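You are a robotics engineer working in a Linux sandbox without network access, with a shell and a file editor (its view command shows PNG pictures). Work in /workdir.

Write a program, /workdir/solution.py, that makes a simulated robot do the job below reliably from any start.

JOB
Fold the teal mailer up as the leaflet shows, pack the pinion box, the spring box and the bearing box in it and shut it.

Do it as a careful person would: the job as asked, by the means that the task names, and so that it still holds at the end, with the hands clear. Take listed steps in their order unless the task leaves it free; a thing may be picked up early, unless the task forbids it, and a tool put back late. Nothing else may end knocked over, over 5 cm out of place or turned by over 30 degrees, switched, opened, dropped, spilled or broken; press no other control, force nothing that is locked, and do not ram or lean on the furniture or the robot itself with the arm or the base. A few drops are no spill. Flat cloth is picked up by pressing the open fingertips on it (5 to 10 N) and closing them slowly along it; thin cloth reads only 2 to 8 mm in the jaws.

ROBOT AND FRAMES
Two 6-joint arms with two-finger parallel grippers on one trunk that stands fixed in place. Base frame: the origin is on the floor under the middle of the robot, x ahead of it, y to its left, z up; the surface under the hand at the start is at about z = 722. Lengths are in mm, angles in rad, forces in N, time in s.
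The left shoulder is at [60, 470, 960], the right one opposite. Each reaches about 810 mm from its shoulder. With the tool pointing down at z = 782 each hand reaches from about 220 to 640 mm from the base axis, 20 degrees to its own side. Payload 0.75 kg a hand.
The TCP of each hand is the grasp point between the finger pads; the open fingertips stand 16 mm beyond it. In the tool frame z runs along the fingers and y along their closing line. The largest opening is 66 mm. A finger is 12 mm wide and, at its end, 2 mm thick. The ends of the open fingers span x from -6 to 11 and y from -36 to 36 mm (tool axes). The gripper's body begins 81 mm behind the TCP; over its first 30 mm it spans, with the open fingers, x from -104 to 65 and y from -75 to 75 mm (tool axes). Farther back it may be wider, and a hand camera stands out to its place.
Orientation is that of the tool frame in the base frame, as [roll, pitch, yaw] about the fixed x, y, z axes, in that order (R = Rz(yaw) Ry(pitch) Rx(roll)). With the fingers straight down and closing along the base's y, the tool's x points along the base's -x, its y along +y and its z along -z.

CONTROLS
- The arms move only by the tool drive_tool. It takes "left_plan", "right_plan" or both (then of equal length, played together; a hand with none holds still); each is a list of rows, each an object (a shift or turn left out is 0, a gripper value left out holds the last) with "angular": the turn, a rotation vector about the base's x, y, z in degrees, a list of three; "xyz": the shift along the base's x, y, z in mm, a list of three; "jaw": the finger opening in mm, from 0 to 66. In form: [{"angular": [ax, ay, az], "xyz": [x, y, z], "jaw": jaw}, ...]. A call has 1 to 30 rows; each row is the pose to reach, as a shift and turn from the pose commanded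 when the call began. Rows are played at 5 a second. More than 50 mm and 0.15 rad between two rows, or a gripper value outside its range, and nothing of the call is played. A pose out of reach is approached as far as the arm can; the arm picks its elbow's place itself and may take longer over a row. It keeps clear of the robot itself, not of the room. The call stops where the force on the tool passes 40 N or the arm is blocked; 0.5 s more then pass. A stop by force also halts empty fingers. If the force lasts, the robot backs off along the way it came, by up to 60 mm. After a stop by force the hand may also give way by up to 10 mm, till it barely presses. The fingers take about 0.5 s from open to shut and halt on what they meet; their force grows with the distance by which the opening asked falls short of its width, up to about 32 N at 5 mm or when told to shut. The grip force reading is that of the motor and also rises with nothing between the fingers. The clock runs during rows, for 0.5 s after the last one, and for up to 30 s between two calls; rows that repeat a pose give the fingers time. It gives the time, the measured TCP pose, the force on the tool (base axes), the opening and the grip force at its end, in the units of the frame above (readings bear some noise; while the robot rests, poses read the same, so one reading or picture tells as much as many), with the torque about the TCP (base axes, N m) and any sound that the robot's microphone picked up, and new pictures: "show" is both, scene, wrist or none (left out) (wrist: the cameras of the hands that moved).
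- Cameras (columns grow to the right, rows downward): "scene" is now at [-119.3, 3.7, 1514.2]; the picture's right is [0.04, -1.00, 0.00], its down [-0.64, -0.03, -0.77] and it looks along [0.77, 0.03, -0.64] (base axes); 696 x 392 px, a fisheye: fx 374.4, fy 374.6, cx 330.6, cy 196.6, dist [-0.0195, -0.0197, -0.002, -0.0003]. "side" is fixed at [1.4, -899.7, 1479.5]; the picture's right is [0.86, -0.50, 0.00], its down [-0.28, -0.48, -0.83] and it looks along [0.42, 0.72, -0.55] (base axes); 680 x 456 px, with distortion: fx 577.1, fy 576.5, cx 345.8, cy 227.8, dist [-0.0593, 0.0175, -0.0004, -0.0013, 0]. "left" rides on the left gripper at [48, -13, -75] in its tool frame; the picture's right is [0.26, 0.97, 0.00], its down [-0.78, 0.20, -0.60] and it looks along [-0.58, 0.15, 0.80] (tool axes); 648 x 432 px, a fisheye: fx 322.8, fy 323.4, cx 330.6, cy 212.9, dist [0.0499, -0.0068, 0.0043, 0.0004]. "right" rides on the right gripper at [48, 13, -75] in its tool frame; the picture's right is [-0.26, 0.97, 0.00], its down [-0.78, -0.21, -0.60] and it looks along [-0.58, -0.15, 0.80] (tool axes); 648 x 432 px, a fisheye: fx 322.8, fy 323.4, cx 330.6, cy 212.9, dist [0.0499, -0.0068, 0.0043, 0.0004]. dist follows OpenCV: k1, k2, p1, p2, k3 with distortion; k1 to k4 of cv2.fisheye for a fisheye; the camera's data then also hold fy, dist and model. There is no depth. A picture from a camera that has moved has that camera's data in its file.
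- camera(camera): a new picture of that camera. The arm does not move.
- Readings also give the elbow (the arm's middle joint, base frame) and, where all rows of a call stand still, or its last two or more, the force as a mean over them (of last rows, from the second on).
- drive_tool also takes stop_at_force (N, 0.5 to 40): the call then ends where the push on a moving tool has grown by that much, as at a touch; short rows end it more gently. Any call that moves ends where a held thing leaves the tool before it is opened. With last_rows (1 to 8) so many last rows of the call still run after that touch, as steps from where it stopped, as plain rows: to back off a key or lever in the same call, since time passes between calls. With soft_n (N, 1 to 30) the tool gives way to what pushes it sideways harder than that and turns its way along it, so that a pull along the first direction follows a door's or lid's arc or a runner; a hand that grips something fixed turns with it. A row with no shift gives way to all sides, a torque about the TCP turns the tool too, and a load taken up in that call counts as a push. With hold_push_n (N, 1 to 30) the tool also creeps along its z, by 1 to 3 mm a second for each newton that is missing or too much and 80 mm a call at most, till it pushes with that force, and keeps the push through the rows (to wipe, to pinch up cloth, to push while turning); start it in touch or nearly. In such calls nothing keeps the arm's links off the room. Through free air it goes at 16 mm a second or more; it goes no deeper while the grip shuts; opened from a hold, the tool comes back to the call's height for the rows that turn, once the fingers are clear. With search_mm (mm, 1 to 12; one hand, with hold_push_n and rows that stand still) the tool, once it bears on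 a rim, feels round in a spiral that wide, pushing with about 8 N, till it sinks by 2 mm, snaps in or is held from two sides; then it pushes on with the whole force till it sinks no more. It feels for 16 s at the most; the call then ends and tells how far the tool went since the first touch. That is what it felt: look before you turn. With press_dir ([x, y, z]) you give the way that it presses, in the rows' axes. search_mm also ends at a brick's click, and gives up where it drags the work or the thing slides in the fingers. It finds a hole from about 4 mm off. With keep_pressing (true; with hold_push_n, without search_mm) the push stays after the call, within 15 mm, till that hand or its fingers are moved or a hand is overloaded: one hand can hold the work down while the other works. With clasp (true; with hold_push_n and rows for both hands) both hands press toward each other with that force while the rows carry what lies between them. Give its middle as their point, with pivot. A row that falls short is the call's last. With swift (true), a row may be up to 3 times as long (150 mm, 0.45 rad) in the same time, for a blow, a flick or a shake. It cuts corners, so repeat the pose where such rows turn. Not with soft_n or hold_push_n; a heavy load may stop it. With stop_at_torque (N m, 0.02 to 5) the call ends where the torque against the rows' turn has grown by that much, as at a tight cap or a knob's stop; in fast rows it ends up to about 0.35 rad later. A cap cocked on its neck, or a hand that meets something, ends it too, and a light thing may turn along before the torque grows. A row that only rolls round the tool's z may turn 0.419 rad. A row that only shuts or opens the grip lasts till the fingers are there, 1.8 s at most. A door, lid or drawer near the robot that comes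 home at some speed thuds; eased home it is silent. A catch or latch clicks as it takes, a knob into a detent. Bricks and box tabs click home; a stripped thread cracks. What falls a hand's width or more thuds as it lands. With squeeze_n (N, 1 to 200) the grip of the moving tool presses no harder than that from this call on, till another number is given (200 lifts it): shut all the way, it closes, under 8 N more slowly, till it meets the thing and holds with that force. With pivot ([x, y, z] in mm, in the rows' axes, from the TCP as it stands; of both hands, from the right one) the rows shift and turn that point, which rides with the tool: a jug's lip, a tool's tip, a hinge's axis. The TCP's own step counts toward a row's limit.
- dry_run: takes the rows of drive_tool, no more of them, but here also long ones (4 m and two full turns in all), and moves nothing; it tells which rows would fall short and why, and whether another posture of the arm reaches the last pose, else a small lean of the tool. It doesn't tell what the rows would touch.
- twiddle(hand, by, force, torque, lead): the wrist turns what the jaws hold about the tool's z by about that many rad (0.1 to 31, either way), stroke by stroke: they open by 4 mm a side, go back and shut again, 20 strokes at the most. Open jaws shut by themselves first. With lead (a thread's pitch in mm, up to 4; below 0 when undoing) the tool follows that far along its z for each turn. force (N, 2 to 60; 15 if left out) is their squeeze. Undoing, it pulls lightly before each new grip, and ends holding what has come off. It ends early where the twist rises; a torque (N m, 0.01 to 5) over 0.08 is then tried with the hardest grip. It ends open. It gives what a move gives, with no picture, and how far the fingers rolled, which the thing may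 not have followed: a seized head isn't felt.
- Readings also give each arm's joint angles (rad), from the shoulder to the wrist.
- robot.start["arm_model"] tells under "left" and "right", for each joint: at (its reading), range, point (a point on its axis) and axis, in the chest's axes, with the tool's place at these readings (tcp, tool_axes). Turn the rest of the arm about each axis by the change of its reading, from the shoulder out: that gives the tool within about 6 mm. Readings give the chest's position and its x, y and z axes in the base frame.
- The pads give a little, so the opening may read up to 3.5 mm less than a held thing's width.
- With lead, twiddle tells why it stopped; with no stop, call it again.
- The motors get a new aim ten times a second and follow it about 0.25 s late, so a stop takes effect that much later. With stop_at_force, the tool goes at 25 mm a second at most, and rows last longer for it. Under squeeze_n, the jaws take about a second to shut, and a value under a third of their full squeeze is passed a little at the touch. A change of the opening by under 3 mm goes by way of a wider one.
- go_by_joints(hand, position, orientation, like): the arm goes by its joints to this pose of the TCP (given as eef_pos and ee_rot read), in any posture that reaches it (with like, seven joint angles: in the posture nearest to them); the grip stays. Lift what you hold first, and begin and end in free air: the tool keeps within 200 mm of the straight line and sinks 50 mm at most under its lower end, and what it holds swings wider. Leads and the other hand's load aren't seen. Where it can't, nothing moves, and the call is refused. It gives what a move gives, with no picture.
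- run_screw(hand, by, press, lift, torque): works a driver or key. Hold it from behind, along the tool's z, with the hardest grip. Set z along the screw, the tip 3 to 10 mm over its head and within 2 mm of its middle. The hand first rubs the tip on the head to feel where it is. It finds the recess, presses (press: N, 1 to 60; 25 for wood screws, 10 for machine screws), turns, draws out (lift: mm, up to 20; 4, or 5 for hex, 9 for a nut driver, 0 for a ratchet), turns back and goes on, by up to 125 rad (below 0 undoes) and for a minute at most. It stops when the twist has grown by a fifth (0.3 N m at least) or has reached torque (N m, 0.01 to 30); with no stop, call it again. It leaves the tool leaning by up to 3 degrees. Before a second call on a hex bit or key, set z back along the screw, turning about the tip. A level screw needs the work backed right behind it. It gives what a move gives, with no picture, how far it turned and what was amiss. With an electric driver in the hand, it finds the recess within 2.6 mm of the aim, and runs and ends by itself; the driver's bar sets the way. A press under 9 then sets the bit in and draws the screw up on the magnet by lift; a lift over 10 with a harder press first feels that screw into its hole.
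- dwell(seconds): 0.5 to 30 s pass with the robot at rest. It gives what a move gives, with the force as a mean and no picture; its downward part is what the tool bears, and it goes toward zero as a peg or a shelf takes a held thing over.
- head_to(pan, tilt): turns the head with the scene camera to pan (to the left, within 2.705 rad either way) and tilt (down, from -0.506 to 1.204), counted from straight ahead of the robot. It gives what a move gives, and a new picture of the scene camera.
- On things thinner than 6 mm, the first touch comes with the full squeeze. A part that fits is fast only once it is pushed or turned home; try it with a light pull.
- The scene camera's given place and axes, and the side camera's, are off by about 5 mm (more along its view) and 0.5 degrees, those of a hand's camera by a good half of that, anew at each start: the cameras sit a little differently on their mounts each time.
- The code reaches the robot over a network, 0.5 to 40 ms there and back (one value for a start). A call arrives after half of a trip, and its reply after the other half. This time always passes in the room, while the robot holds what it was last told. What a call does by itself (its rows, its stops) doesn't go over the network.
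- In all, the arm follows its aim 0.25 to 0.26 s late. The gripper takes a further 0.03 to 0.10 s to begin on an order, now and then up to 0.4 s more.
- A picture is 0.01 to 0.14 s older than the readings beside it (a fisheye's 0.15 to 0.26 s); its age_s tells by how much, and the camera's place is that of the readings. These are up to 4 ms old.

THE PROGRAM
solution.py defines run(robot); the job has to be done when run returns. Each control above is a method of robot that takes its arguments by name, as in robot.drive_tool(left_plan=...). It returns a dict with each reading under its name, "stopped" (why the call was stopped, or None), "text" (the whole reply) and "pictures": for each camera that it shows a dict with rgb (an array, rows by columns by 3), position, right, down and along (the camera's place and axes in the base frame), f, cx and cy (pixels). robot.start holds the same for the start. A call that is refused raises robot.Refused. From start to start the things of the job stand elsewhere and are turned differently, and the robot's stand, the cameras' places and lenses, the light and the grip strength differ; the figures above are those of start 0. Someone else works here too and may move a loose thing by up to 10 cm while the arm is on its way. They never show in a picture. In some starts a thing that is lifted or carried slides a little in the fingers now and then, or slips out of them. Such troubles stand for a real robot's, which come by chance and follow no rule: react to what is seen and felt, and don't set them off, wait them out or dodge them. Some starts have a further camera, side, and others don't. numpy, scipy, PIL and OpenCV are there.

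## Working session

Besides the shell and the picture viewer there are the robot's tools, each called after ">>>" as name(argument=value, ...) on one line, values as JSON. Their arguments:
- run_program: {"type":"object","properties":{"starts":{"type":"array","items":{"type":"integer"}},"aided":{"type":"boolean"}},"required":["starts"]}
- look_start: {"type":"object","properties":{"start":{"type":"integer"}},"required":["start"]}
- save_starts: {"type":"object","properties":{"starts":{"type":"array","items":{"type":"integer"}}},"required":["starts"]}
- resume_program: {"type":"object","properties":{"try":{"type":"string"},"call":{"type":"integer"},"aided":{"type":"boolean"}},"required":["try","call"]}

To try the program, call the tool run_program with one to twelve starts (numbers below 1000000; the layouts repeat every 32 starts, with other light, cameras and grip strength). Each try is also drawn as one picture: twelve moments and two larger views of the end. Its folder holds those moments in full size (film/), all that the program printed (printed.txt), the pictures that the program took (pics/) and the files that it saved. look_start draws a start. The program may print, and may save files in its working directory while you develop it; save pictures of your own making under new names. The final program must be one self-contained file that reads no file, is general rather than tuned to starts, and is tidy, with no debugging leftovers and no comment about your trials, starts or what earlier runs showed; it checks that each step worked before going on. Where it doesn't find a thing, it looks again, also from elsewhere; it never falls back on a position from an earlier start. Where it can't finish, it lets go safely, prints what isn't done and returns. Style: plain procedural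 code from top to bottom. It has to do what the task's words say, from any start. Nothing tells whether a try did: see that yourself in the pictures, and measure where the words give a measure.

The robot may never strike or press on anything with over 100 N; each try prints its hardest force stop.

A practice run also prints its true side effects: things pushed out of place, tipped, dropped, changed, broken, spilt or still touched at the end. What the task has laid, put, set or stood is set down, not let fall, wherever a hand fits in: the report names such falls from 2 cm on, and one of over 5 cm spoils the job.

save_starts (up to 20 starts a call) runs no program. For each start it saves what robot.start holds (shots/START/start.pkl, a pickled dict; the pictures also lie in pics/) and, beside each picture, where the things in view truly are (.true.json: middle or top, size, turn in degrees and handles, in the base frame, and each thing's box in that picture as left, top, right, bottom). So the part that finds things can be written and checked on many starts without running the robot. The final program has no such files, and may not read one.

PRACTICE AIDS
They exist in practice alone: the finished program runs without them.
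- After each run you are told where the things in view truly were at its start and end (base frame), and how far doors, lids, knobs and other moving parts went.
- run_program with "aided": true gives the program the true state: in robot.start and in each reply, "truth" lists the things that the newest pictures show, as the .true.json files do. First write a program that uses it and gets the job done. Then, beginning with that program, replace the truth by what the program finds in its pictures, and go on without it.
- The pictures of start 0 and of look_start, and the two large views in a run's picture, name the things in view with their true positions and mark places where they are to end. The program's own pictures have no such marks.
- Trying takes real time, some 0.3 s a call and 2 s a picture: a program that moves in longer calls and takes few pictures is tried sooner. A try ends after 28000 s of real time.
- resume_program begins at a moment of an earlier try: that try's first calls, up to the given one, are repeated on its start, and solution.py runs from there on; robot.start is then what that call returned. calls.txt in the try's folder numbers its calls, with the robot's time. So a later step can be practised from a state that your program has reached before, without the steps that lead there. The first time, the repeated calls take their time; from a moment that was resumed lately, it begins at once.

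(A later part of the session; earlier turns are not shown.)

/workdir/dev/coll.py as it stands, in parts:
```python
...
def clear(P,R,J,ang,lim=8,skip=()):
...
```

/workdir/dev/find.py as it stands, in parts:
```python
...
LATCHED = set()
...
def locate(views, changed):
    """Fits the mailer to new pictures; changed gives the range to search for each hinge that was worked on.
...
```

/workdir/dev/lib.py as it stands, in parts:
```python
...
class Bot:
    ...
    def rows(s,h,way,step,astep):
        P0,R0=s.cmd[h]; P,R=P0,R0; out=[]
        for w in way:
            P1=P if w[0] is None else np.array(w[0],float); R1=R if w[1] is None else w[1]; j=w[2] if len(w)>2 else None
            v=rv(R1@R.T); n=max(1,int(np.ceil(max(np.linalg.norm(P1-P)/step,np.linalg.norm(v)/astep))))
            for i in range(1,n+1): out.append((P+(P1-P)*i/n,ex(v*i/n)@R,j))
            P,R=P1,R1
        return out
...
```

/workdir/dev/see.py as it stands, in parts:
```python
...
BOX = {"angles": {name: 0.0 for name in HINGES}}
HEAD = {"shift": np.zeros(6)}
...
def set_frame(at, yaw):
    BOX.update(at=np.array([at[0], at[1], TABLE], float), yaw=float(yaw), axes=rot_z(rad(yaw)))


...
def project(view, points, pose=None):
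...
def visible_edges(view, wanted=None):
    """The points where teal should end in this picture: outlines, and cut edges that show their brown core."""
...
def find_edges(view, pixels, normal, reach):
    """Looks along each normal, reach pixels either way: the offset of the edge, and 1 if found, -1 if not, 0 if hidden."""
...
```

>>> run_program(starts=[21,24,27], aided=true)

```text
start 21: the program ran to its end; ended at 640 s after 359 calls; force stops 0; side effects: mailer left front ear is still touched; mailer left inner is still touched; picture: runs/063_start21/film.png
truly, at the start (base frame, mm): teal mailer middle [430.0, 129.0, 723.0], turned -42.0 degrees; pinion box middle [294.0, -140.0, 734.0], turned -94.0 degrees; teal mailer inside top [433.0, 132.0, 725.0], turned -42.0 degrees; spring box middle [374.0, -145.0, 734.0], turned -94.0 degrees; bearing box middle [452.0, -150.0, 734.0], turned -94.0 degrees; teal mailer left outer wall middle [345.0, 205.0, 723.0], turned to -0.0 degrees (shut 90.0, open 0.0); teal mailer left wall top middle [319.0, 227.0, 723.0], turned to -0.0 degrees (shut 90.0, open 0.0); teal mailer left back ear middle [407.0, 258.0, 723.0], turned to 0.0 degrees (shut 90.0, open 0.0); teal mailer left inner wall middle [295.0, 249.0, 723.0], turned to -0.0 degrees (shut 90.0, open 0.0); teal mailer left front ear middle [300.0, 137.0, 723.0], turned to -0.0 degrees (shut 90.0, open 0.0); teal mailer back wall middle [485.0, 191.0, 723.0], turned to -0.0 degrees (shut 90.0, open 0.0); teal mailer front wall middle [376.0, 68.0, 723.0], turned to 0.0 degrees (shut 90.0, open 0.0); teal mailer left lid wing middle [467.0, 314.0, 723.0], turned to 0.0 degrees (shut 90.0, open 0.0); order tray middle [374.0,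 -145.0, 728.0], turned -94.0 degrees; green club t-shirt middle [367.0, -393.0, 748.0], its own corners (two of the hem, then the upper outer ends) [[474.0, -445.0, 724.0], [379.0, -350.0, 724.0], [376.0, -381.0, 728.0], [411.0, -482.0, 723.0]], the middle of its top edge [301.0, -378.0, 726.0], 22% lying open; teal mailer lid middle [538.0, 251.0, 723.0], turned to -0.0 degrees (shut 90.0, open 0.0)
truly, at the end (base frame, mm): teal mailer middle [399.0, 111.0, 723.0], turned 80.0 degrees; pinion box middle [294.0, -140.0, 734.0], turned -94.0 degrees; teal mailer inside top [396.0, 112.0, 725.0], turned 80.0 degrees; spring box middle [374.0, -145.0, 734.0], turned -94.0 degrees; bearing box middle [452.0, -150.0, 734.0], turned -94.0 degrees; teal mailer left front ear middle [414.0, 32.0, 751.0], turned to 102.9 degrees (shut 90.0, open 0.0); teal mailer left back ear middle [351.0, 39.0, 756.0], turned to 91.8 degrees (shut 90.0, open 0.0); teal mailer left outer wall middle [379.0, -1.0, 723.0], turned to -0.1 degrees (shut 90.0, open 0.0); teal mailer left inner wall middle [375.0, -24.0, 750.0], turned to 112.9 degrees (shut 90.0, open 0.0); teal mailer front wall middle [449.0, 102.0, 754.0], turned to 92.8 degrees (shut 90.0, open 0.0); teal mailer left lid wing middle [328.0, 38.0, 836.0], turned to 56.0 degrees (shut 90.0, open 0.0); teal mailer left wall top middle [373.0, -34.0, 724.0], turned to 4.7 degrees (shut 90.0, open 0.0); teal mailer back wall middle [343.0, 121.0, 753.0], turned to 78.4 degrees (shut 90.0, open 0.0); teal mailer lid middle [326.0, 124.0, 832.0], turned to -1.1 degrees (shut 90.0, open 0.0); teal mailer right front ear middle [441.0, 183.0, 751.0], turned to 94.0 degrees (shut 90.0, open 0.0); teal mailer right back ear middle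 [379.0, 196.0, 756.0], turned to 90.3 degrees (shut 90.0, open 0.0)
truly, parts that move: teal mailer left outer wall turns from 90 (shut) to 0 (open) degrees: -0 at the start, -1.7 to 91.4 on the way, -0.1 at the end; teal mailer left wall top turns from 90 (shut) to 0 (open) degrees: -0 at the start, -0.1 to 72.8 on the way, 4.7 at the end; teal mailer left back ear turns from 90 (shut) to 0 (open) degrees: 0 at the start, -62.4 to 154.8 on the way, 91.8 at the end; teal mailer left inner wall turns from 90 (shut) to 0 (open) degrees: -0 at the start, -0 to 113.7 on the way, 112.9 at the end; teal mailer left front ear turns from 90 (shut) to 0 (open) degrees: -0 at the start, -72.2 to 147.8 on the way, 102.9 at the end; teal mailer back wall turns from 90 (shut) to 0 (open) degrees: -0 at the start, -0.6 to 158.2 on the way, 78.4 at the end; teal mailer front wall turns from 90 (shut) to 0 (open) degrees: 0 at the start, 0 to 159.5 on the way, 92.8 at the end; teal mailer left lid wing turns from 90 (shut) to 0 (open) degrees: 0 at the start, 0 to 82.6 on the way, 56 at the end
14 box(0,1,0)
   253 dragged [-8 81 15] F [-12  11  29] j9  box(0,1,0)
   258 seated [-13  76  66] F [-7  2 21] j0 LBE=96 LW=57 LO=54 LT=43 LI=75 box(0,1,0)
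  263 look sl (396,132,-1) s0.39 err [-1.1 -0.7 -0.3] back=94/81 LW=15/57 | LBE=90 LT=39 LI=68
MARK m6 call 265 t=466
== 7 turning the mailer round
  269 look sl (397,133,-1) s0.67 err [ 0.2  0.2 -0.7]  | LO=50
   273 wall held [-9 77 40] F [1 0 8] j2 front=77 back=74 LFE=77 LO=23 LT=17 LI=73 box(3,-67,-0) tilt23
   275 turned [-13  83  41] F [ 13 -13   3] j2 LO=0 LT=23 LI=67 box(-4,-68,-0)
  281 look slr (385,127,177) s0.34 err [ -6.2 -55.3  -0.2] front=91/77 back=82/76 RBE=-37/-30 | LO=13 LT=29 LI=64 RBE=-30
   OVERRIDE pose
  285 look sl (391,185,176) s0.69 err [ 0.2  2.6 -0.7]  | 
   289 wall held [-11  80  35] F [-1  1  5] j2 LFE=91 box(-2,1,1)
   290 turned [-11  79  38] F [ 12 -14   1] j2 LFE=86 RFE=-31 box(-8,-5,-4)
  296 look slr (392,118,173) s0.76 err [-0.5 -0.9 -0.1]  | 
MARK m7 call 296 t=517
== 8 the right ears
  300 look sr (393,115,173) s0.73 err [ 0.7 -3.5  0.5]  | 
  307 look sl (393,119,173) s0.66 err [-0.4 -0.2 -0. ] front=79/87 | front=87 LFE=91 LO=-0 LT=17 LI=96
   310 clamped [ -14 -181    2] F [10 -4 25] j63  box(-0,-0,0)
   311 rolled [ -14 -177   20] F [ 7 -6 23] j60 LI=99 RI=36 box(-0,-0,0)
  316 look sl (393,119,173) s0.84 err [ 0.2 -0.2 -0.1] RI=15/13 | LT=14 RI=13
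   322 ear over [ 31 -53  20] F [-10   1  -7] j0 back=84 LFE=95 LI=103 RBE=150 box(-1,-0,0)
  327 look sl (394,116,172) s0.90 err [-0.6 -1.6 -0.2] RBE=83/90 | front=91 back=79 LT=10 RBE=90
   334 ear over [-32 -51  21] F [10 -3  5] j0 LFE=101 LT=7 LI=110 RFE=156 box(-4,-0,-1)
  340 look sl (397,116,170) s0.90 err [-0.4 -0.1 -0.3] RFE=94/102 | RFE=102
MARK m8 call 340 t=616
== 9 the right wall
   342 scooped [ -12 -164   63] F [ 1  0 -7] j66 RO=11 RT=5 RI=21 box(-1,1,0)
   344 curled [-16  -9  87] F [-1 -1  7] j66 RO=91 RT=53 RI=46 box(-1,1,0)
  349 look sl (398,115,170) s0.86 err [ 0.4  0.7 -0.5] RFE=101/94 RO=47/91 RT=22/53 | RFE=94 RI=20
Trying again: the left hand cannot reach [477.  83. 888.]
  352 look sl (398,115,170) s0.62 err [ 0.6  0.6 -0.4]  | 
Trying again: the left hand cannot reach [477.  84. 888.]
  355 look sl (397,115,170) s0.69 err [ 0.3  0.6 -0.4] RO=99/91 RI=25/20 | 
Trying again: the left hand cannot reach [477.  84. 888.]
  358 look sl (398,115,170) s0.69 err [ 0.4  0.6 -0.4] RO=97/91 RT=62/53 | 
TROUBLE the walls are not upright at insist:61 < side_wall:105 < drive:76

real 1209 s, cpu 20 s

start 24: the program ran to its end; ended at 290 s after 208 calls; force stops 1, the hardest at 40 N; side effects: mailer is still touched; picture: runs/063_start24/film.png
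truly, at the start (base frame, mm): teal mailer middle [301.0, 229.0, 723.0], turned -104.0 degrees; pinion box middle [271.0, -81.0, 734.0], turned -85.0 degrees; teal mailer inside top [304.0, 228.0, 725.0], turned -104.0 degrees; spring box middle [351.0, -74.0, 734.0], turned -85.0 degrees; bearing box middle [428.0, -66.0, 734.0], turned -85.0 degrees; order tray middle [351.0, -74.0, 728.0], turned -85.0 degrees; teal mailer right inner wall middle [258.0, 54.0, 723.0], turned to -0.0 degrees (shut 90.0, open 0.0); teal mailer left back ear middle [403.0, 310.0, 723.0], turned to 0.0 degrees (shut 90.0, open 0.0); teal mailer left lid wing middle [481.0, 282.0, 723.0], turned to 0.0 degrees (shut 90.0, open 0.0); teal mailer right wall top middle [266.0, 86.0, 723.0], turned to -0.0 degrees (shut 90.0, open 0.0); teal mailer right back ear middle [355.0, 111.0, 723.0], turned to 0.0 degrees (shut 90.0, open 0.0); teal mailer right lid wing middle [436.0, 99.0, 723.0], turned to 0.0 degrees (shut 90.0, open 0.0); teal mailer right outer wall middle [274.0, 119.0, 723.0], turned to -0.0 degrees (shut 90.0, open 0.0); teal mailer left outer wall middle [328.0, 340.0, 723.0], turned to -0.0 degrees (shut 90.0, open 0.0); teal mailer left wall top middle [336.0, 373.0, 723.0], turned to -0.0 degrees (shut 90.0, open 0.0); teal mailer back wall middle [380.0, 210.0, 723.0], turned to -0.0 degrees (shut 90.0, open 0.0)
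truly, at the end (base frame, mm): teal mailer middle [393.0, 207.0, 723.0], turned -97.0 degrees; pinion box middle [271.0, -81.0, 734.0], turned -85.0 degrees; teal mailer inside top [397.0, 207.0, 725.0], turned -97.0 degrees; spring box middle [351.0, -74.0, 734.0], turned -85.0 degrees; bearing box middle [428.0, -66.0, 734.0], turned -85.0 degrees; teal mailer right outer wall middle [379.0, 94.0, 724.0], turned to 0.1 degrees (shut 90.0, open 0.0); teal mailer right front ear middle [321.0, 113.0, 752.0], turned to -14.2 degrees (shut 90.0, open 0.0); teal mailer right wall top middle [375.0, 61.0, 724.0], turned to 0.4 degrees (shut 90.0, open 0.0); teal mailer right back ear middle [449.0, 101.0, 750.0], turned to -33.2 degrees (shut 90.0, open 0.0); teal mailer front wall middle [339.0, 214.0, 754.0], turned to 84.9 degrees (shut 90.0, open 0.0); teal mailer back wall middle [449.0, 201.0, 754.0], turned to 79.6 degrees (shut 90.0, open 0.0); teal mailer right inner wall middle [371.0, 28.0, 724.0], turned to 0.0 degrees (shut 90.0, open 0.0); teal mailer right lid wing middle [460.0, 106.0, 831.0], turned to -19.7 degrees (shut 90.0, open 0.0); teal mailer lid middle [463.0, 199.0, 833.0], turned to 0.2 degrees (shut 90.0, open 0.0); teal mailer tuck flap middle [477.0, 197.0, 908.0], turned to 0.4 degrees (shut 90.0, open 0.0); teal mailer left back ear middle [472.0, 298.0, 750.0], turned to -31.5 degrees (shut 90.0, open 0.0)
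truly, parts that move: teal mailer right inner wall turns from 90 (shut) to 0 (open) degrees: -0 at the start, -0 to 0.1 on the way, 0 at the end; teal mailer left back ear turns from 90 (shut) to 0 (open) degrees: 0 at the start, -63.8 to 44 on the way, -31.5 at the end; teal mailer left lid wing turns from 90 (shut) to 0 (open) degrees: 0 at the start, 0 to 0.4 on the way, 0.3 at the end; teal mailer right wall top turns from 90 (shut) to 0 (open) degrees: -0 at the start, -0 to 0.5 on the way, 0.4 at the end; teal mailer right back ear turns from 90 (shut) to 0 (open) degrees: 0 at the start, -67.9 to 0.6 on the way, -33.2 at the end; teal mailer right lid wing turns from 90 (shut) to 0 (open) degrees: 0 at the start, -46.8 to 0.6 on the way, -19.7 at the end; teal mailer right outer wall turns from 90 (shut) to 0 (open) degrees: -0 at the start, -0 to 1.5 on the way, 0.1 at the end; teal mailer left outer wall turns from 90 (shut) to 0 (open) degrees: -0 at the start, -0.9 to 0.3 on the way, 0 at the end
118 crease 30 150 [14 32 26] F [11 -3 19] j0 back=151 LBE=-42 RBE=-42 RW=-38 box(-3,1,2)
   119 crease 30 158 [11 32 21] F [11 -2 20] j0 back=158 lid=-10 LBE=-64 RBE=-68 RW=-47 box(-3,1,2)
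  124 look sl (320,197,21) s0.55 err [ 0.1 -0.3 -0.3] back=107/139 LBE=16/-64 RBE=-17/-33 RW=8/-21 | back=139 lid=1 RBE=-33 RW=-21
MARK m2 call 126 t=203
== 3 moving the mailer up
  130 look sl (321,197,22) s0.42 err [ 0.9 -0.2 -0.1] back=137/91 LBE=-64/-32 | back=91 LBE=-32
  134 look sl (321,196,21) s0.90 err [ 1.2 -1.3 -0.2]  | 
   136 tuck held [ 46  35 192] F [-3  7  0] j2  box(-2,2,0)
  143 look slr (379,206,1) s0.75 err [-0.3 -0.4 -0.7]  | back=87
MARK m3 call 143 t=220
== 4 the front wall
  147 look sl (380,207,1) s0.94 err [ 0.6  0.7 -0.7]  | 
   153 clamped [-81  32   2] F [-9  7 30] j62  box(-1,-1,1)
   NOTE 154 stopped in row 8 (left hand): the force on the tool passed its limit at 40 N (the readings are from after the stop); the commanded pose is now the measured one
Trying again: stopped in row 8 (left hand): the force on the tool passed its limit at 40 N (the readings are from after the stop); the commanded pose is now the measured one
  161 look sl (384,205,0) s0.69 err [ 0.4 -0.8 -0.2] front=8/9 | front=9 back=80
  165 look sr (385,207,0) s0.87 err [ 1.4  1.2 -0.4]  | 
  172 look sl (385,207,0) s0.90 err [ 0.9  1.1 -0.3]  | 
   177 up [-30  25  57] F [ 1 -1  0] j49 front=79 box(7,1,-5)
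   179 crease 10 142 [-8 26 37] F [-1  1  6] j26 front=128 box(9,2,-7)
   180 crease 16 146 [-5 26 35] F [-4  3 10] j27 front=133 box(9,2,-7)
   181 crease 21 151 [-3 25 32] F [-5  2 16] j27 front=139 LFE=-8 RFE=-8 box(9,2,-7)
   182 crease 25 155 [ 0 25 30] F [-5  3 21] j27 front=144 LFE=-21 RFE=-21 box(9,2,-7)
   183 crease 28 159 [ 0 25 27] F [-7  3 23] j24 front=149 LFE=-35 RFE=-35 box(9,2,-7)
  187 look sl (395,209,-6) s0.93 err [0.5 0.1 0.1] front=85/85 LFE=-11/-14 RFE=-14/-14 | front=85 LFE=-14 RFE=-14
MARK m4 call 188 t=275
== 5 the left ears
  192 look sr (396,210,-7) s0.87 err [ 2.   2.  -0.3]  | 
Trying again: the left hand cannot reach [385. 394. 810.]
  201 look sl (394,208,-6) s0.86 err [-0.1 -0.5  0. ] LI=4/1 | 
Trying again: the left hand cannot reach [383. 391. 810.]
  204 look sl (394,208,-6) s0.85 err [-0.2 -0.5  0. ] LI=4/1 | 
Trying again: the left hand cannot reach [383. 391. 810.]
  207 look sl (394,208,-6) s0.85 err [-0.2 -0.5  0.1] LI=4/1 | 
TROUBLE the left inner panel springs back at insist:61 < bend:65 < ears:98 < drive:76

real 493 s, cpu 13 s

start 27: the program ran to its end; ended at 656 s after 362 calls; force stops 2, the hardest at 40 N; side effects: mailer left roll is still touched; picture: runs/063_start27/film.png
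truly, at the start (base frame, mm): teal mailer middle [334.0, 100.0, 723.0], turned -87.0 degrees; pinion box middle [317.0, -187.0, 734.0], turned -76.0 degrees; teal mailer inside top [338.0, 100.0, 725.0], turned -87.0 degrees; spring box middle [395.0, -168.0, 734.0], turned -76.0 degrees; bearing box middle [471.0, -149.0, 734.0], turned -76.0 degrees; teal mailer right inner wall middle [343.0, -81.0, 723.0], turned to -0.0 degrees (shut 90.0, open 0.0); teal mailer left outer wall middle [328.0, 214.0, 723.0], turned to -0.0 degrees (shut 90.0, open 0.0); order tray middle [395.0, -168.0, 728.0], turned -76.0 degrees; teal mailer front wall middle [252.0, 96.0, 723.0], turned to 0.0 degrees (shut 90.0, open 0.0); teal mailer left front ear middle [248.0, 198.0, 723.0], turned to -0.0 degrees (shut 90.0, open 0.0); teal mailer right wall top middle [342.0, -48.0, 723.0], turned to -0.0 degrees (shut 90.0, open 0.0); teal mailer back wall middle [416.0, 104.0, 723.0], turned to -0.0 degrees (shut 90.0, open 0.0); teal mailer left wall top middle [326.0, 248.0, 723.0], turned to -0.0 degrees (shut 90.0, open 0.0); teal mailer left back ear middle [409.0, 206.0, 723.0], turned to 0.0 degrees (shut 90.0, open 0.0); teal mailer right outer wall middle [340.0, -14.0, 723.0], turned to -0.0 degrees (shut 90.0, open 0.0); teal mailer left inner wall middle [324.0, 280.0, 723.0], turned to -0.0 degrees (shut 90.0, open 0.0)
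truly, at the end (base frame, mm): teal mailer middle [382.0, 113.0, 723.0], turned 87.0 degrees; pinion box middle [317.0, -187.0, 734.0], turned -76.0 degrees; teal mailer inside top [378.0, 113.0, 725.0], turned 87.0 degrees; spring box middle [395.0, -168.0, 734.0], turned -76.0 degrees; bearing box middle [471.0, -149.0, 734.0], turned -76.0 degrees; teal mailer left wall top middle [378.0, 34.0, 784.0], turned to 94.2 degrees (shut 90.0, open 0.0); teal mailer left front ear middle [408.0, 32.0, 754.0], turned to 90.1 degrees (shut 90.0, open 0.0); teal mailer left inner wall middle [378.0, 37.0, 754.0], turned to 85.1 degrees (shut 90.0, open 0.0); teal mailer left outer wall middle [378.0, 30.0, 754.0], turned to 90.4 degrees (shut 90.0, open 0.0); teal mailer left back ear middle [349.0, 35.0, 752.0], turned to 90.1 degrees (shut 90.0, open 0.0); teal mailer left lid wing middle [327.0, 21.0, 834.0], turned to -1.9 degrees (shut 90.0, open 0.0); teal mailer front wall middle [435.0, 110.0, 754.0], turned to 87.0 degrees (shut 90.0, open 0.0); teal mailer back wall middle [331.0, 116.0, 754.0], turned to 90.4 degrees (shut 90.0, open 0.0); teal mailer lid middle [332.0, 115.0, 834.0], turned to 1.0 degrees (shut 90.0, open 0.0); teal mailer tuck flap middle [335.0, 115.0, 911.0], turned to 1.2 degrees (shut 90.0, open 0.0); teal mailer right front ear middle [417.0, 191.0, 754.0], turned to 91.0 degrees (shut 90.0, open 0.0)
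truly, parts that move: teal mailer right inner wall turns from 90 (shut) to 0 (open) degrees: -0 at the start, -0 to 31 on the way, 13.4 at the end; teal mailer left outer wall turns from 90 (shut) to 0 (open) degrees: -0 at the start, -1.8 to 90.6 on the way, 90.4 at the end; teal mailer front wall turns from 90 (shut) to 0 (open) degrees: 0 at the start, 0 to 148.7 on the way, 87 at the end; teal mailer left front ear turns from 90 (shut) to 0 (open) degrees: -0 at the start, -35.4 to 160.7 on the way, 90.1 at the end; teal mailer right wall top turns from 90 (shut) to 0 (open) degrees: -0 at the start, -0 to 99.9 on the way, 52.5 at the end; teal mailer back wall turns from 90 (shut) to 0 (open) degrees: -0 at the start, -0 to 156.7 on the way, 90.4 at the end; teal mailer left wall top turns from 90 (shut) to 0 (open) degrees: -0 at the start, -1.6 to 98.6 on the way, 94.2 at the end; teal mailer left back ear turns from 90 (shut) to 0 (open) degrees: 0 at the start, -60.2 to 151.2 on the way, 90.1 at the end
 lid=1
   257 die [-11  69  62] F [2 0 5] j60 LW=-2 LO=81 LI=38 box(1,2,-0)
   258 down [-8 73 21] F [-2  5  8] j29 LO=90 LT=99 LI=56 box(1,2,-0)
   260 pinched [-8 83 23] F [ 3 -2 -3] j8 LFE=90 LT=69 LI=111 box(1,2,-0)
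   NOTE 261 heard: click
   261 dragged [-6 83 16] F [-7  8 22] j9 LT=80 LI=100 box(1,2,-0)
   263 seated [-12  79  63] F [-2  1 11] j0 LT=94 LI=85 box(1,2,-0)
  268 look sl (391,109,-2) s0.89 err [-0.9  0.2  0.4]  | 
MARK m6 call 270 t=466
== 7 turning the mailer round
  274 look sl (391,112,-3) s0.92 err [-0.4  3.3  0.3]  | 
   277 wall held [-12  80  35] F [ 3 -1  5] j8  box(0,-1,-0)
   279 turned [-12  82  39] F [ 13 -13   2] j8  box(1,3,0)
  285 look slr (383,113,177) s0.88 err [-0.2  1.3 -0. ]  | 
MARK m7 call 285 t=496
== 8 the right ears
  289 look sr (384,113,177) s0.90 err [ 1.1  1.6 -0.3]  | 
  297 look sl (382,113,177) s0.97 err [-0.6  1.3 -0.1]  | 
   303 clamped [ -18 -179    2] F [ 5 -3 20] j62  box(-1,1,0)
   304 rolled [ -18 -173   21] F [ 1 -3 20] j60 RT=6 RI=31 box(-1,1,0)
  309 look sl (382,113,177) s0.98 err [-0.6  1.5  0. ] RI=10/10 | RT=0 RI=10
   313 ear over [ 28 -53  21] F [-6  1 -7] j0 RBE=151 box(-1,1,-0)
  318 look sl (382,113,177) s0.89 err [ 0.  -0.2  0.3] RBE=-1/91 | RBE=91
   324 ear over [-29 -54  18] F [ 7 -4  5] j0 RFE=152 box(0,-0,-0)
  330 look sl (382,113,177) s0.94 err [-0.  -0.2  0.3] RFE=31/91 | RFE=91
MARK m8 call 330 t=596
== 9 the right wall
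   333 scooped [ -14 -166   61] F [ 2 -1 -7] j66 RO=11 RT=6 RI=18 box(-0,-0,-0)
   335 curled [-17 -10  81] F [-2  0  5] j66 RT=74 RI=30 box(-0,-0,-0)
  340 look sl (380,115,178) s0.87 err [-2.   2.2  0.7] RO=48/11 RT=23/74 RI=23/13 | RI=13
   342 scooped [ -14 -164   63] F [ 1 -1 -6] j66 RO=46 RT=36 box(-2,2,-1)
   344 curled [-17  -8  81] F [-2  0  5] j66 RT=82 RI=26 box(-2,2,-1)
  349 look sl (380,115,178) s0.88 err [-1.9  2.2  0.6] RO=48/46 RT=25/82 RI=26/13 | RI=13
   353 die [-13 -71  64] F [0 0 6] j60 RO=49 RT=92 RI=23 box(-2,2,-1)
   NOTE 354 stopped in row 6 (left hand): the force on the tool passed its limit at 40 N (the readings are from after the stop); the commanded pose is now the measured one
Trying again: stopped in row 6 (left hand): the force on the tool passed its limit at 40 N (the readings are from after the stop); the commanded pose is now the measured one
  361 look sl (381,114,177) s0.83 err [-1.6  0.9  0.3] RT=82/52 | RO=42 RT=52 RI=13
TROUBLE the side wall does not latch at insist:61 < side_wall:106 < drive:76

real 1211 s, cpu 18 s
```

```bash
cd /workdir; grep -v "crease\|MARK" runs/063_start21/printed.txt | head -75 | cut -c1-150
```

```text
== 0 finding the blank and the boxes
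  calibrated 13 [2792  408] [428.2 132.7 722. ] 48.7 gauge [-1.8  3.7  0.7]
    left [ 0.6 -0.1  0.3 -3.2  1.2 -0.6] [-1.5  0.6 -0.1 -0.   0.  -0. ]
    right [-1.  -0.9  0.3  4.5  0.1  2.3] [ 4.1  0.1 -9.6 -0.3  0.   0. ]
== 1 laying the blank out
  52 look sl (429,133,49) s0.96 err [ 1.1 -0.   0.2]  | 
   55 clamped [ 77 100   2] F [-2  9 24] j57  box(-1,1,-0)
   56 rolled [77 96 19] F [ 1  2 21] j48 LBE=46 box(-1,1,-0)
  61 look sl (435,127,49) s0.95 err [ 0.2 -0.3 -0. ] LBE=20/20 | LBE=20
  65 look sl (435,127,49) s0.94 err [-0.4 -0.4 -0.2]  | 
   67 ear held [ 81 103   2] F [-2  7 11] j53  box(-0,-1,0)
   68 carried [ 82 103   5] F [ 5 -7 -6] j53  box(2,0,1)
  73 look slr (343,154,12) s0.29 err [18.9 25.1 -8.8] tuck=-6/0 | 
   OVERRIDE pose
== 2 the back wall
  77 look sr (322,134,19) s0.93 err [-1.9  1.5 -0.3]  | 
  83 look sl (323,132,20) s0.91 err [-0.9 -0.8 -0.2]  | 
   87 ear held [ 82 102   2] F [-3  5  7] j53  box(1,0,0)
   88 lifted [ 69 101  26] F [ 1 -2  2] j53 back=50 LBE=16 box(1,2,1)
  92 look sl (325,131,19) s0.94 err [ 0.4 -1.4 -0.3] back=17/50 | 
   94 up [-17  42 134] F [2 0 4] j0 back=18 box(0,1,0)
  102 look sl (325,132,19) s0.97 err [ 0.6 -1.2 -0.3] back=17/18 LBE=17/17 RBE=-2/1 RW=-1/1 | 
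   104 up [-14  41 135] F [ 3 -1  4] j0 back=114 lid=12 box(2,-1,-2) tilt2
  119 look sl (321,133,21) s0.93 err [-0.4 -1.1 -0.9] back=94/94 LBE=-34/-32 RBE=-35/-36 RW=-23/-22 | back=94 lid=1 LBE=-32 RBE=-36 RW=-22
== 3 moving the mailer up
  125 look sl (321,132,21) s0.91 err [-0.3 -1.4 -0.9]  | 
   127 tuck held [ 36  34 193] F [-3  8  0] j2  box(-7,1,1)
  134 look slr (376,129,0) s0.88 err [-1.2  0.3 -0.4]  | back=88
  138 look sl (376,128,1) s0.89 err [-0.9 -1.1 -0.2]  | 
   140 tuck held [ 57  33 193] F [-6  5  0] j2  box(1,1,0)
  147 look slr (393,131,-0) s0.93 err [-0.3  0.5 -0.8]  | 
== 4 the front wall
  151 look sl (392,130,0) s0.96 err [-1.  -0.8 -0.6]  | 
   154 clamped [-81  29   2] F [-6  6 23] j64  box(0,1,1)
   155 rolled [-75  30  22] F [-5  4 21] j61 front=39 back=82 box(0,1,1)
  160 look sl (395,130,-0) s0.97 err [-0.8  0.3 -0.8] front=13/14 | front=14
  164 look sr (395,132,-0) s0.95 err [-1.6  2.1 -1.1]  | 
  171 look sl (396,130,-0) s0.97 err [-0.5  0.3 -0.8]  | 
   176 up [-30  24  58] F [ 3 -5 -2] j49 front=90 box(1,-0,1)
  186 look sl (397,130,-0) s0.95 err [ 0.9 -0.9 -0.2] front=90/90 LFE=-33/-34 RFE=-33/-34 | front=90 LFE=-34 RFE=-34
== 5 the left ears
  191 look sr (395,132,-1) s0.92 err [-1.1  0.9 -0.3]  | 
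  197 look sl (395,130,-0) s0.94 err [-0.7 -0.8 -0.2]  | 
   200 clamped [-29 180   2] F [-7  6 22] j61  box(1,1,0)
   201 rolled [-29 173  22] F [-4  3 22] j58 front=86 LI=41 box(1,1,0)
  206 look sl (395,130,-0) s0.94 err [-1.7 -0.4 -0.2] front=89/82 LI=16/16 | front=82 LI=16
   210 ear over [34 53 20] F [-5  4  5] j0 LBE=153 LW=14 box(2,0,0)
  216 look sl (397,130,-1) s0.90 err [ 0.2 -0.3 -0.5] LBE=86/92 LW=2/14 | LBE=92
   219 ear over [-29  54  22] F [ 7  0 -8] j0 LFE=146 box(-0,0,1)
  224 look sl (397,131,-1) s0.91 err [-0.4  0.1 -0.6] LFE=-1/88 | LFE=88
== 6 the left wall
   228 scooped [-11 166  63] F [ 7  1 -6] j64 LO=10 LT=5 LI=23 box(0,-0,1)
   230 curled [-12  11  83] F [-7  3  5] j64 LFE=96 LBE=97 LO=91 LT=56 LI=46 box(0,-0,1)
  236 look sl (397,131,-1) s0.87 err [-0.4  0.3 -0.6] LO=46/91 LT=23/56 | LFE=88 LBE=92 LI=21
   238 front squared [-54  20  45] F [-9  8  6] j0 front=93 LO=46 LT=26 box(1,-0,1)
   240 back squared [ 29  21 201] F [10 -8  0] j0 back=93 lid=9 box(1,-0,1)
  245 look sl (397,131,-1) s0.78 err [-1.3  0.6 -0.4] front=91/91 back=91/93 LO=92/46 LT=56/26 | lid=1
   248 die [-10  68  61] F [1 1 5] j60 back=79 LW=73 LO=86 LT=57 LI=42 box(1,-1,0)
   249 down [-9 69 19] F [-4  5  7] j29 LO=90 LT=73 LI=84 box(1,-1,0)
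   NOTE 250 stopped in row 3 (left hand): the held thing left the tool; the commanded pose is now the measured one
   252 pinched [-9 81 19] F [ 7 -4 -4] j8 LT=66 LI=114 box(0,1,0)
   253 dragged [-8 81 15] F [-12  11  29] j9  box(0,1,0)
   258 seated [-13  76  66] F [-7  2 21] j0 LBE=96 LW=57 LO=54 LT=43 LI=75 box(0,1,0)
  263 look sl (396,132,-1) s0.39 err [-1.1 -0.7 -0.3] back=94/81 LW=15/57 | LBE=90 LT=39 LI=68
== 7 turning the mailer round
  269 look sl (397,133,-1) s0.67 err [ 0.2  0.2 -0.7]  | LO=50
   273 wall held [-9 77 40] F [1 0 8] j2 front=77 back=74 LFE=77 LO=23 LT=17 LI=73 box(3,-67,-0) tilt23
   275 turned [-13  83  41] F [ 13 -13   3] j2 LO=0 LT=23 LI=67 box(-4,-68,-0)
  281 look slr (385,127,177) s0.34 err [ -6.2 -55.3  -0.2] front=91/77 back=82/76 RBE=-37/-30 | LO=13 LT=29 LI=64 RBE=-30
   OVERRIDE pose
  285 look sl (391,185,176) s0.69 err [ 0.2  2.6 -0.7]  | 
   289 wall held [-11  80  35] F [-1  1  5] j2 LFE=91 box(-2,1,1)
   290 turned [-11  79  38] F [ 12 -14   1] j2 LFE=86 RFE=-31 box(-8,-5,-4)
  296 look slr (392,118,173) s0.76 err [-0.5 -0.9 -0.1]  | 
== 8 the right ears
```

```bash
cd /workdir; grep -v "crease [12]\|MARK" runs/063_start27/printed.txt | head -64 | cut -c1-150
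```

```text
== 0 finding the blank and the boxes
  calibrated 13 [2678  387] [334.8  99.8 722. ] 3.1 gauge [ 0.8 -0.2  0.1]
    left [-0.4 -0.4  0.3  0.5 -0.1 -2.6] [-1.6  0.4  3.7  0.1 -0.2  0. ]
    right [ 0.6 -0.2 -0.  -1.  -0.6 -1.4] [-3.6  1.   5.2 -0.4 -0.2 -0. ]
== 1 laying the blank out
  52 look sl (335,99,3) s0.97 err [ 0.6 -0.9  0.3]  | 
   56 clamped [ 78 100   3] F [-4  6 22] j57  box(-0,1,-0)
   57 rolled [79 93 21] F [-6  7 22] j51 LBE=48 box(-0,1,-0)
  62 look sl (338,91,3) s0.97 err [ 1.  -0.1 -0.2] LBE=19/20 | LBE=20
  66 look sl (338,92,3) s0.94 err [ 1.1  0.9 -0.4]  | 
   71 ear held [ 80 102   3] F [-3  3  5] j53  box(-1,-1,0)
   72 carried [ 83 101   7] F [ 5 -7 -6] j53  box(0,-1,0)
  77 look slr (331,94,20) s0.94 err [-0.1  1.9  0.2]  | 
== 2 the back wall
  81 look sr (332,94,20) s0.91 err [0.8 1.8 0. ]  | 
  89 look sl (331,93,20) s0.94 err [0.7 1.4 0.1]  | 
   92 ear held [ 82 101   2] F [-2  4  8] j53 LBE=17 box(-1,-1,-0)
   93 lifted [ 71 102  26] F [ 0 -2  2] j53 back=49 box(-1,-0,-0)
  97 look sl (332,93,20) s0.89 err [ 0.4 -0.1  0.1] back=16/49 | 
   99 up [-16  40 134] F [ 2 -1  4] j0 back=17 box(-0,0,-0)
  107 look sl (331,93,20) s0.95 err [-0.6 -0.2 -0. ] back=16/17 LBE=16/16 RBE=-2/0 RW=-1/0 | 
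   109 up [-12  41 133] F [2 0 5] j0 back=115 lid=11 box(3,-2,-2) tilt2
   116 crease 30 140 [23 30 29] F [ 8 -2 13] j0 LBE=-27 RBE=-26 RW=-28 box(-0,0,0)
   117 crease 30 140 [23 30 28] F [ 8 -2 13] j0 back=147 box(-0,0,0)
   118 crease 32 141 [22 31 28] F [10 -3 15] j0 RW=-31 box(-0,0,0)
   119 crease 32 144 [22 31 25] F [10 -4 17] j0 back=150 LBE=-39 RBE=-38 RW=-36 box(-1,1,1)
   120 crease 32 153 [18 32 21] F [11 -6 18] j0 back=157 lid=-6 LBE=-60 RBE=-63 RW=-47 box(-2,1,1)
  125 look sl (328,92,21) s0.56 err [-0.8 -0.3  0.2] back=101/140 LBE=18/-60 RBE=-10/-30 RW=5/-23 | back=140 lid=1 RBE=-30 RW=-23
== 3 moving the mailer up
  131 look sl (328,93,21) s0.45 err [-0.4  0.1  0.3] back=140/91 LBE=-60/-28 | back=91 LBE=-28
  135 look sl (328,92,21) s0.90 err [-0.6 -1.1  0.2]  | 
   137 tuck held [ 47  34 196] F [-2  6  1] j2  box(-0,0,-0)
  144 look slr (381,114,1) s0.95 err [-1.   1.1 -0.4]  | back=88
== 4 the front wall
  148 look sl (382,114,1) s0.97 err [-0.   1.4 -0.4]  | 
   153 clamped [-80  29   3] F [-6  6 25] j64  box(-0,-1,0)
   154 rolled [-75  29  22] F [-5  3 21] j58 front=38 back=82 box(1,-1,0)
  159 look sl (385,114,1) s0.94 err [ 0.6  1.9 -0.4] front=13/14 | front=14
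  163 look sr (385,114,1) s0.94 err [ 0.3  1.8 -0.6]  | 
  172 look sl (385,114,1) s0.94 err [ 0.6  2.2 -0.4]  | 
   177 up [-33  24  58] F [ 1 -5 -1] j49 front=86 box(-1,-1,0)
   NOTE 184 stopped in row 4 (left hand): the force on the tool passed its limit at 40 N (the readings are from after the stop); the commanded pose is
Trying again: stopped in row 4 (left hand): the force on the tool passed its limit at 40 N (the readings are from after the stop); the commanded pose 
  191 look sl (385,113,0) s0.75 err [-0.5 -0.1  0.2] front=98/87 LFE=-1/-16 RFE=1/-28 | front=87 LFE=-16 RFE=-28
== 5 the left ears
  196 look sr (386,114,0) s0.92 err [ 0.7  1.7 -0.1]  | 
  204 look sl (386,113,0) s0.93 err [-0.6  0.7  0.1]  | 
   207 clamped [-30 179   2] F [-9  7 31] j63  box(1,-1,-0)
   208 rolled [-30 171  23] F [-6  5 26] j61 front=78 LT=3 LI=42 box(1,-1,-0)
  213 look sl (386,114,0) s0.91 err [-0.8  1.2  0.1] front=86/77 LI=17/16 | LI=16
   217 ear over [32 54 17] F [-5  5  5] j0 LBE=149 LW=9 box(1,-1,-0)
  224 look sl (388,114,0) s0.91 err [ 0.2  0.9 -0.1] LBE=86/90 LW=4/9 | LBE=90
   227 ear over [-30  52  19] F [ 8 -2 -6] j0 back=86 LFE=159 LT=-2 LI=12 box(4,-6,-3)
  232 look sl (392,108,-2) s0.91 err [0.2 0.2 0.5] LFE=5/96 | LFE=96
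== 6 the left wall
   236 scooped [-13 167  61] F [ 6  1 -7] j66 LO=9 LT=4 LI=23 box(-0,1,-0)
   238 curled [-13  12  79] F [-7  4  4] j66 LO=91 LT=66 LI=42 box(-0,1,-0)
  244 look sl (390,109,-2) s0.89 err [-1.7  0.3  0.5] LO=46/91 LT=26/66 LI=25/20 | LI=20
   246 front squared [-54  20  41] F [-7  6  3] j0 front=92 LO=46 box(2,-0,-1)
   248 back squared [ 28  22 198] F [11 -9  0] j0 front=87 back=93 lid=9 tuck=4 LW=-10 box(2,-0,-1)
  253 look sl (391,107,-2) s0.64 err [-1.2 -2.1  0.4] front=84/87 back=89/91 LW=4/-10 LO=94/46 | lid=1
   257 die [-11  69  62] F [2 0 5] j60 LW=-2 LO=81 LI=38 box(1,2,-0)
   258 down [-8 73 21] F [-2  5  8] j29 LO=90 LT=99 LI=56 box(1,2,-0)
   260 pinched [-8 83 23] F [ 3 -2 -3] j8 LFE=90 LT=69 LI=111 box(1,2,-0)
```

```bash
cd /workdir; grep -A7 "177 up" runs/063_start27/printed.txt | cut -c1-130; cat > dev/vt.py <<'E'
"""offline vision tests on saved looks"""
import sys; sys.path.insert(0,'/workdir/dev')
import pickle, glob, time
from find import *
import find
from PIL import Image
np.set_printoptions(suppress=True,precision=1,linewidth=200)
def load(path):
    d=pickle.load(open('/workdir/runs/%s.pkl'%path if not path.endswith('pkl') else path,'rb')); ARM.update(d['arm']); HEAD.update(d['head']); LATCHED.clear(); LATCHED.update(d['latched'])
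    for v in d['views']: v['colour']=cv2.GaussianBlur(v['rgb'].astype(np.float32),(0,0),0.8)
    set_frame(*d['before'][:2]); BOX['angles'].update(d['before'][2]); return d
def draw(view,reach=2.5,scale=1):
    im=cv2.resize(view['rgb'],None,fx=scale,fy=scale,interpolation=cv2.INTER_CUBIC); pts,panel,px,nm,gain=visible_edges(view)
    if len(pts):
        off,st=find_edges(view,px,nm,np.clip(reach*np.linalg.norm(gain,axis=1),1.5,45))
        for p,s in zip(px,st): cv2.circle(im,tuple(np.int32(np.round((p+.5)*scale-.5))),1,{1:(255,255,0),-1:(255,0,0),0:(90,90,255)}[s],-1)
    return im
def panel(views,reach=2.5):
    ims=[]
    for v in views:
        if v['name']=='scene':
            c=project(v,BOX['at']+[20,0,50]).astype(int)*2; im=np.pad(draw(v,reach,2),((300,300),(300,300),(0,0))); ims.append(im[c[1]+300-216:c[1]+300+216,c[0]+300-230:c[0]+300+230])
        else: ims.append(draw(v,reach))
    return np.hstack(ims)
def save(rows):
    w=max(r.shape[1] for r in rows); Image.fromarray(np.vstack([np.pad(r,((0,0),(0,w-r.shape[1]),(0,0))) for r in rows])).save('/tmp/m.png')
E
python3 - <<'E'
import sys; sys.path.insert(0,'/workdir/dev')
from vt import *
d=load('063_start21/look073'); print(d['before'][:2],d['true']['pose'],d['gauge']); rows=[panel(d['views'])]
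print(locate(d['views'],{}),BOX['at'],BOX['yaw'])
d=load('063_start21/look224'); BOX['angles']['left front ear']=88; a=panel(d['views'][1:])
d=load('063_start27/look318'); BOX['angles']['right back ear']=91; rows.append(np.hstack([a,panel(d['views'])]))
save(rows)
E
```

```text
   177 up [-33  24  58] F [ 1 -5 -1] j49 front=86 box(-1,-1,0)
   179 crease 10 140 [-8 23 42] F [-3  2 13] j25 front=136 LFE=-4 RFE=-26 box(0,-1,-1)
   180 crease 16 141 [-7 23 39] F [-1 -2 16] j25 front=140 LFE=-10 RFE=-36 box(0,-1,-1)
   181 crease 21 144 [-9 24 35] F [-3  1 16] j25 front=143 LFE=-17 RFE=-44 box(0,-1,-1)
   182 crease 25 149 [-6 24 31] F [-5  3 19] j25 front=148 LFE=-32 RFE=-54 box(0,-1,-1)
   183 crease 28 150 [-6 24 31] F [-10   7  30] j25  box(0,-1,-1)
   NOTE 184 stopped in row 4 (left hand): the force on the tool passed its limit at 40 N (the readings are from after the stop); t
Trying again: stopped in row 4 (left hand): the force on the tool passed its limit at 40 N (the readings are from after the stop);
(array([330. , 129.8, 722. ]), 20.0) [326. 125.  20.] [-1.8  3.7  0.7]
0.32547864506627394 [322.6 133.3 722. ] 19.94330849522584
```

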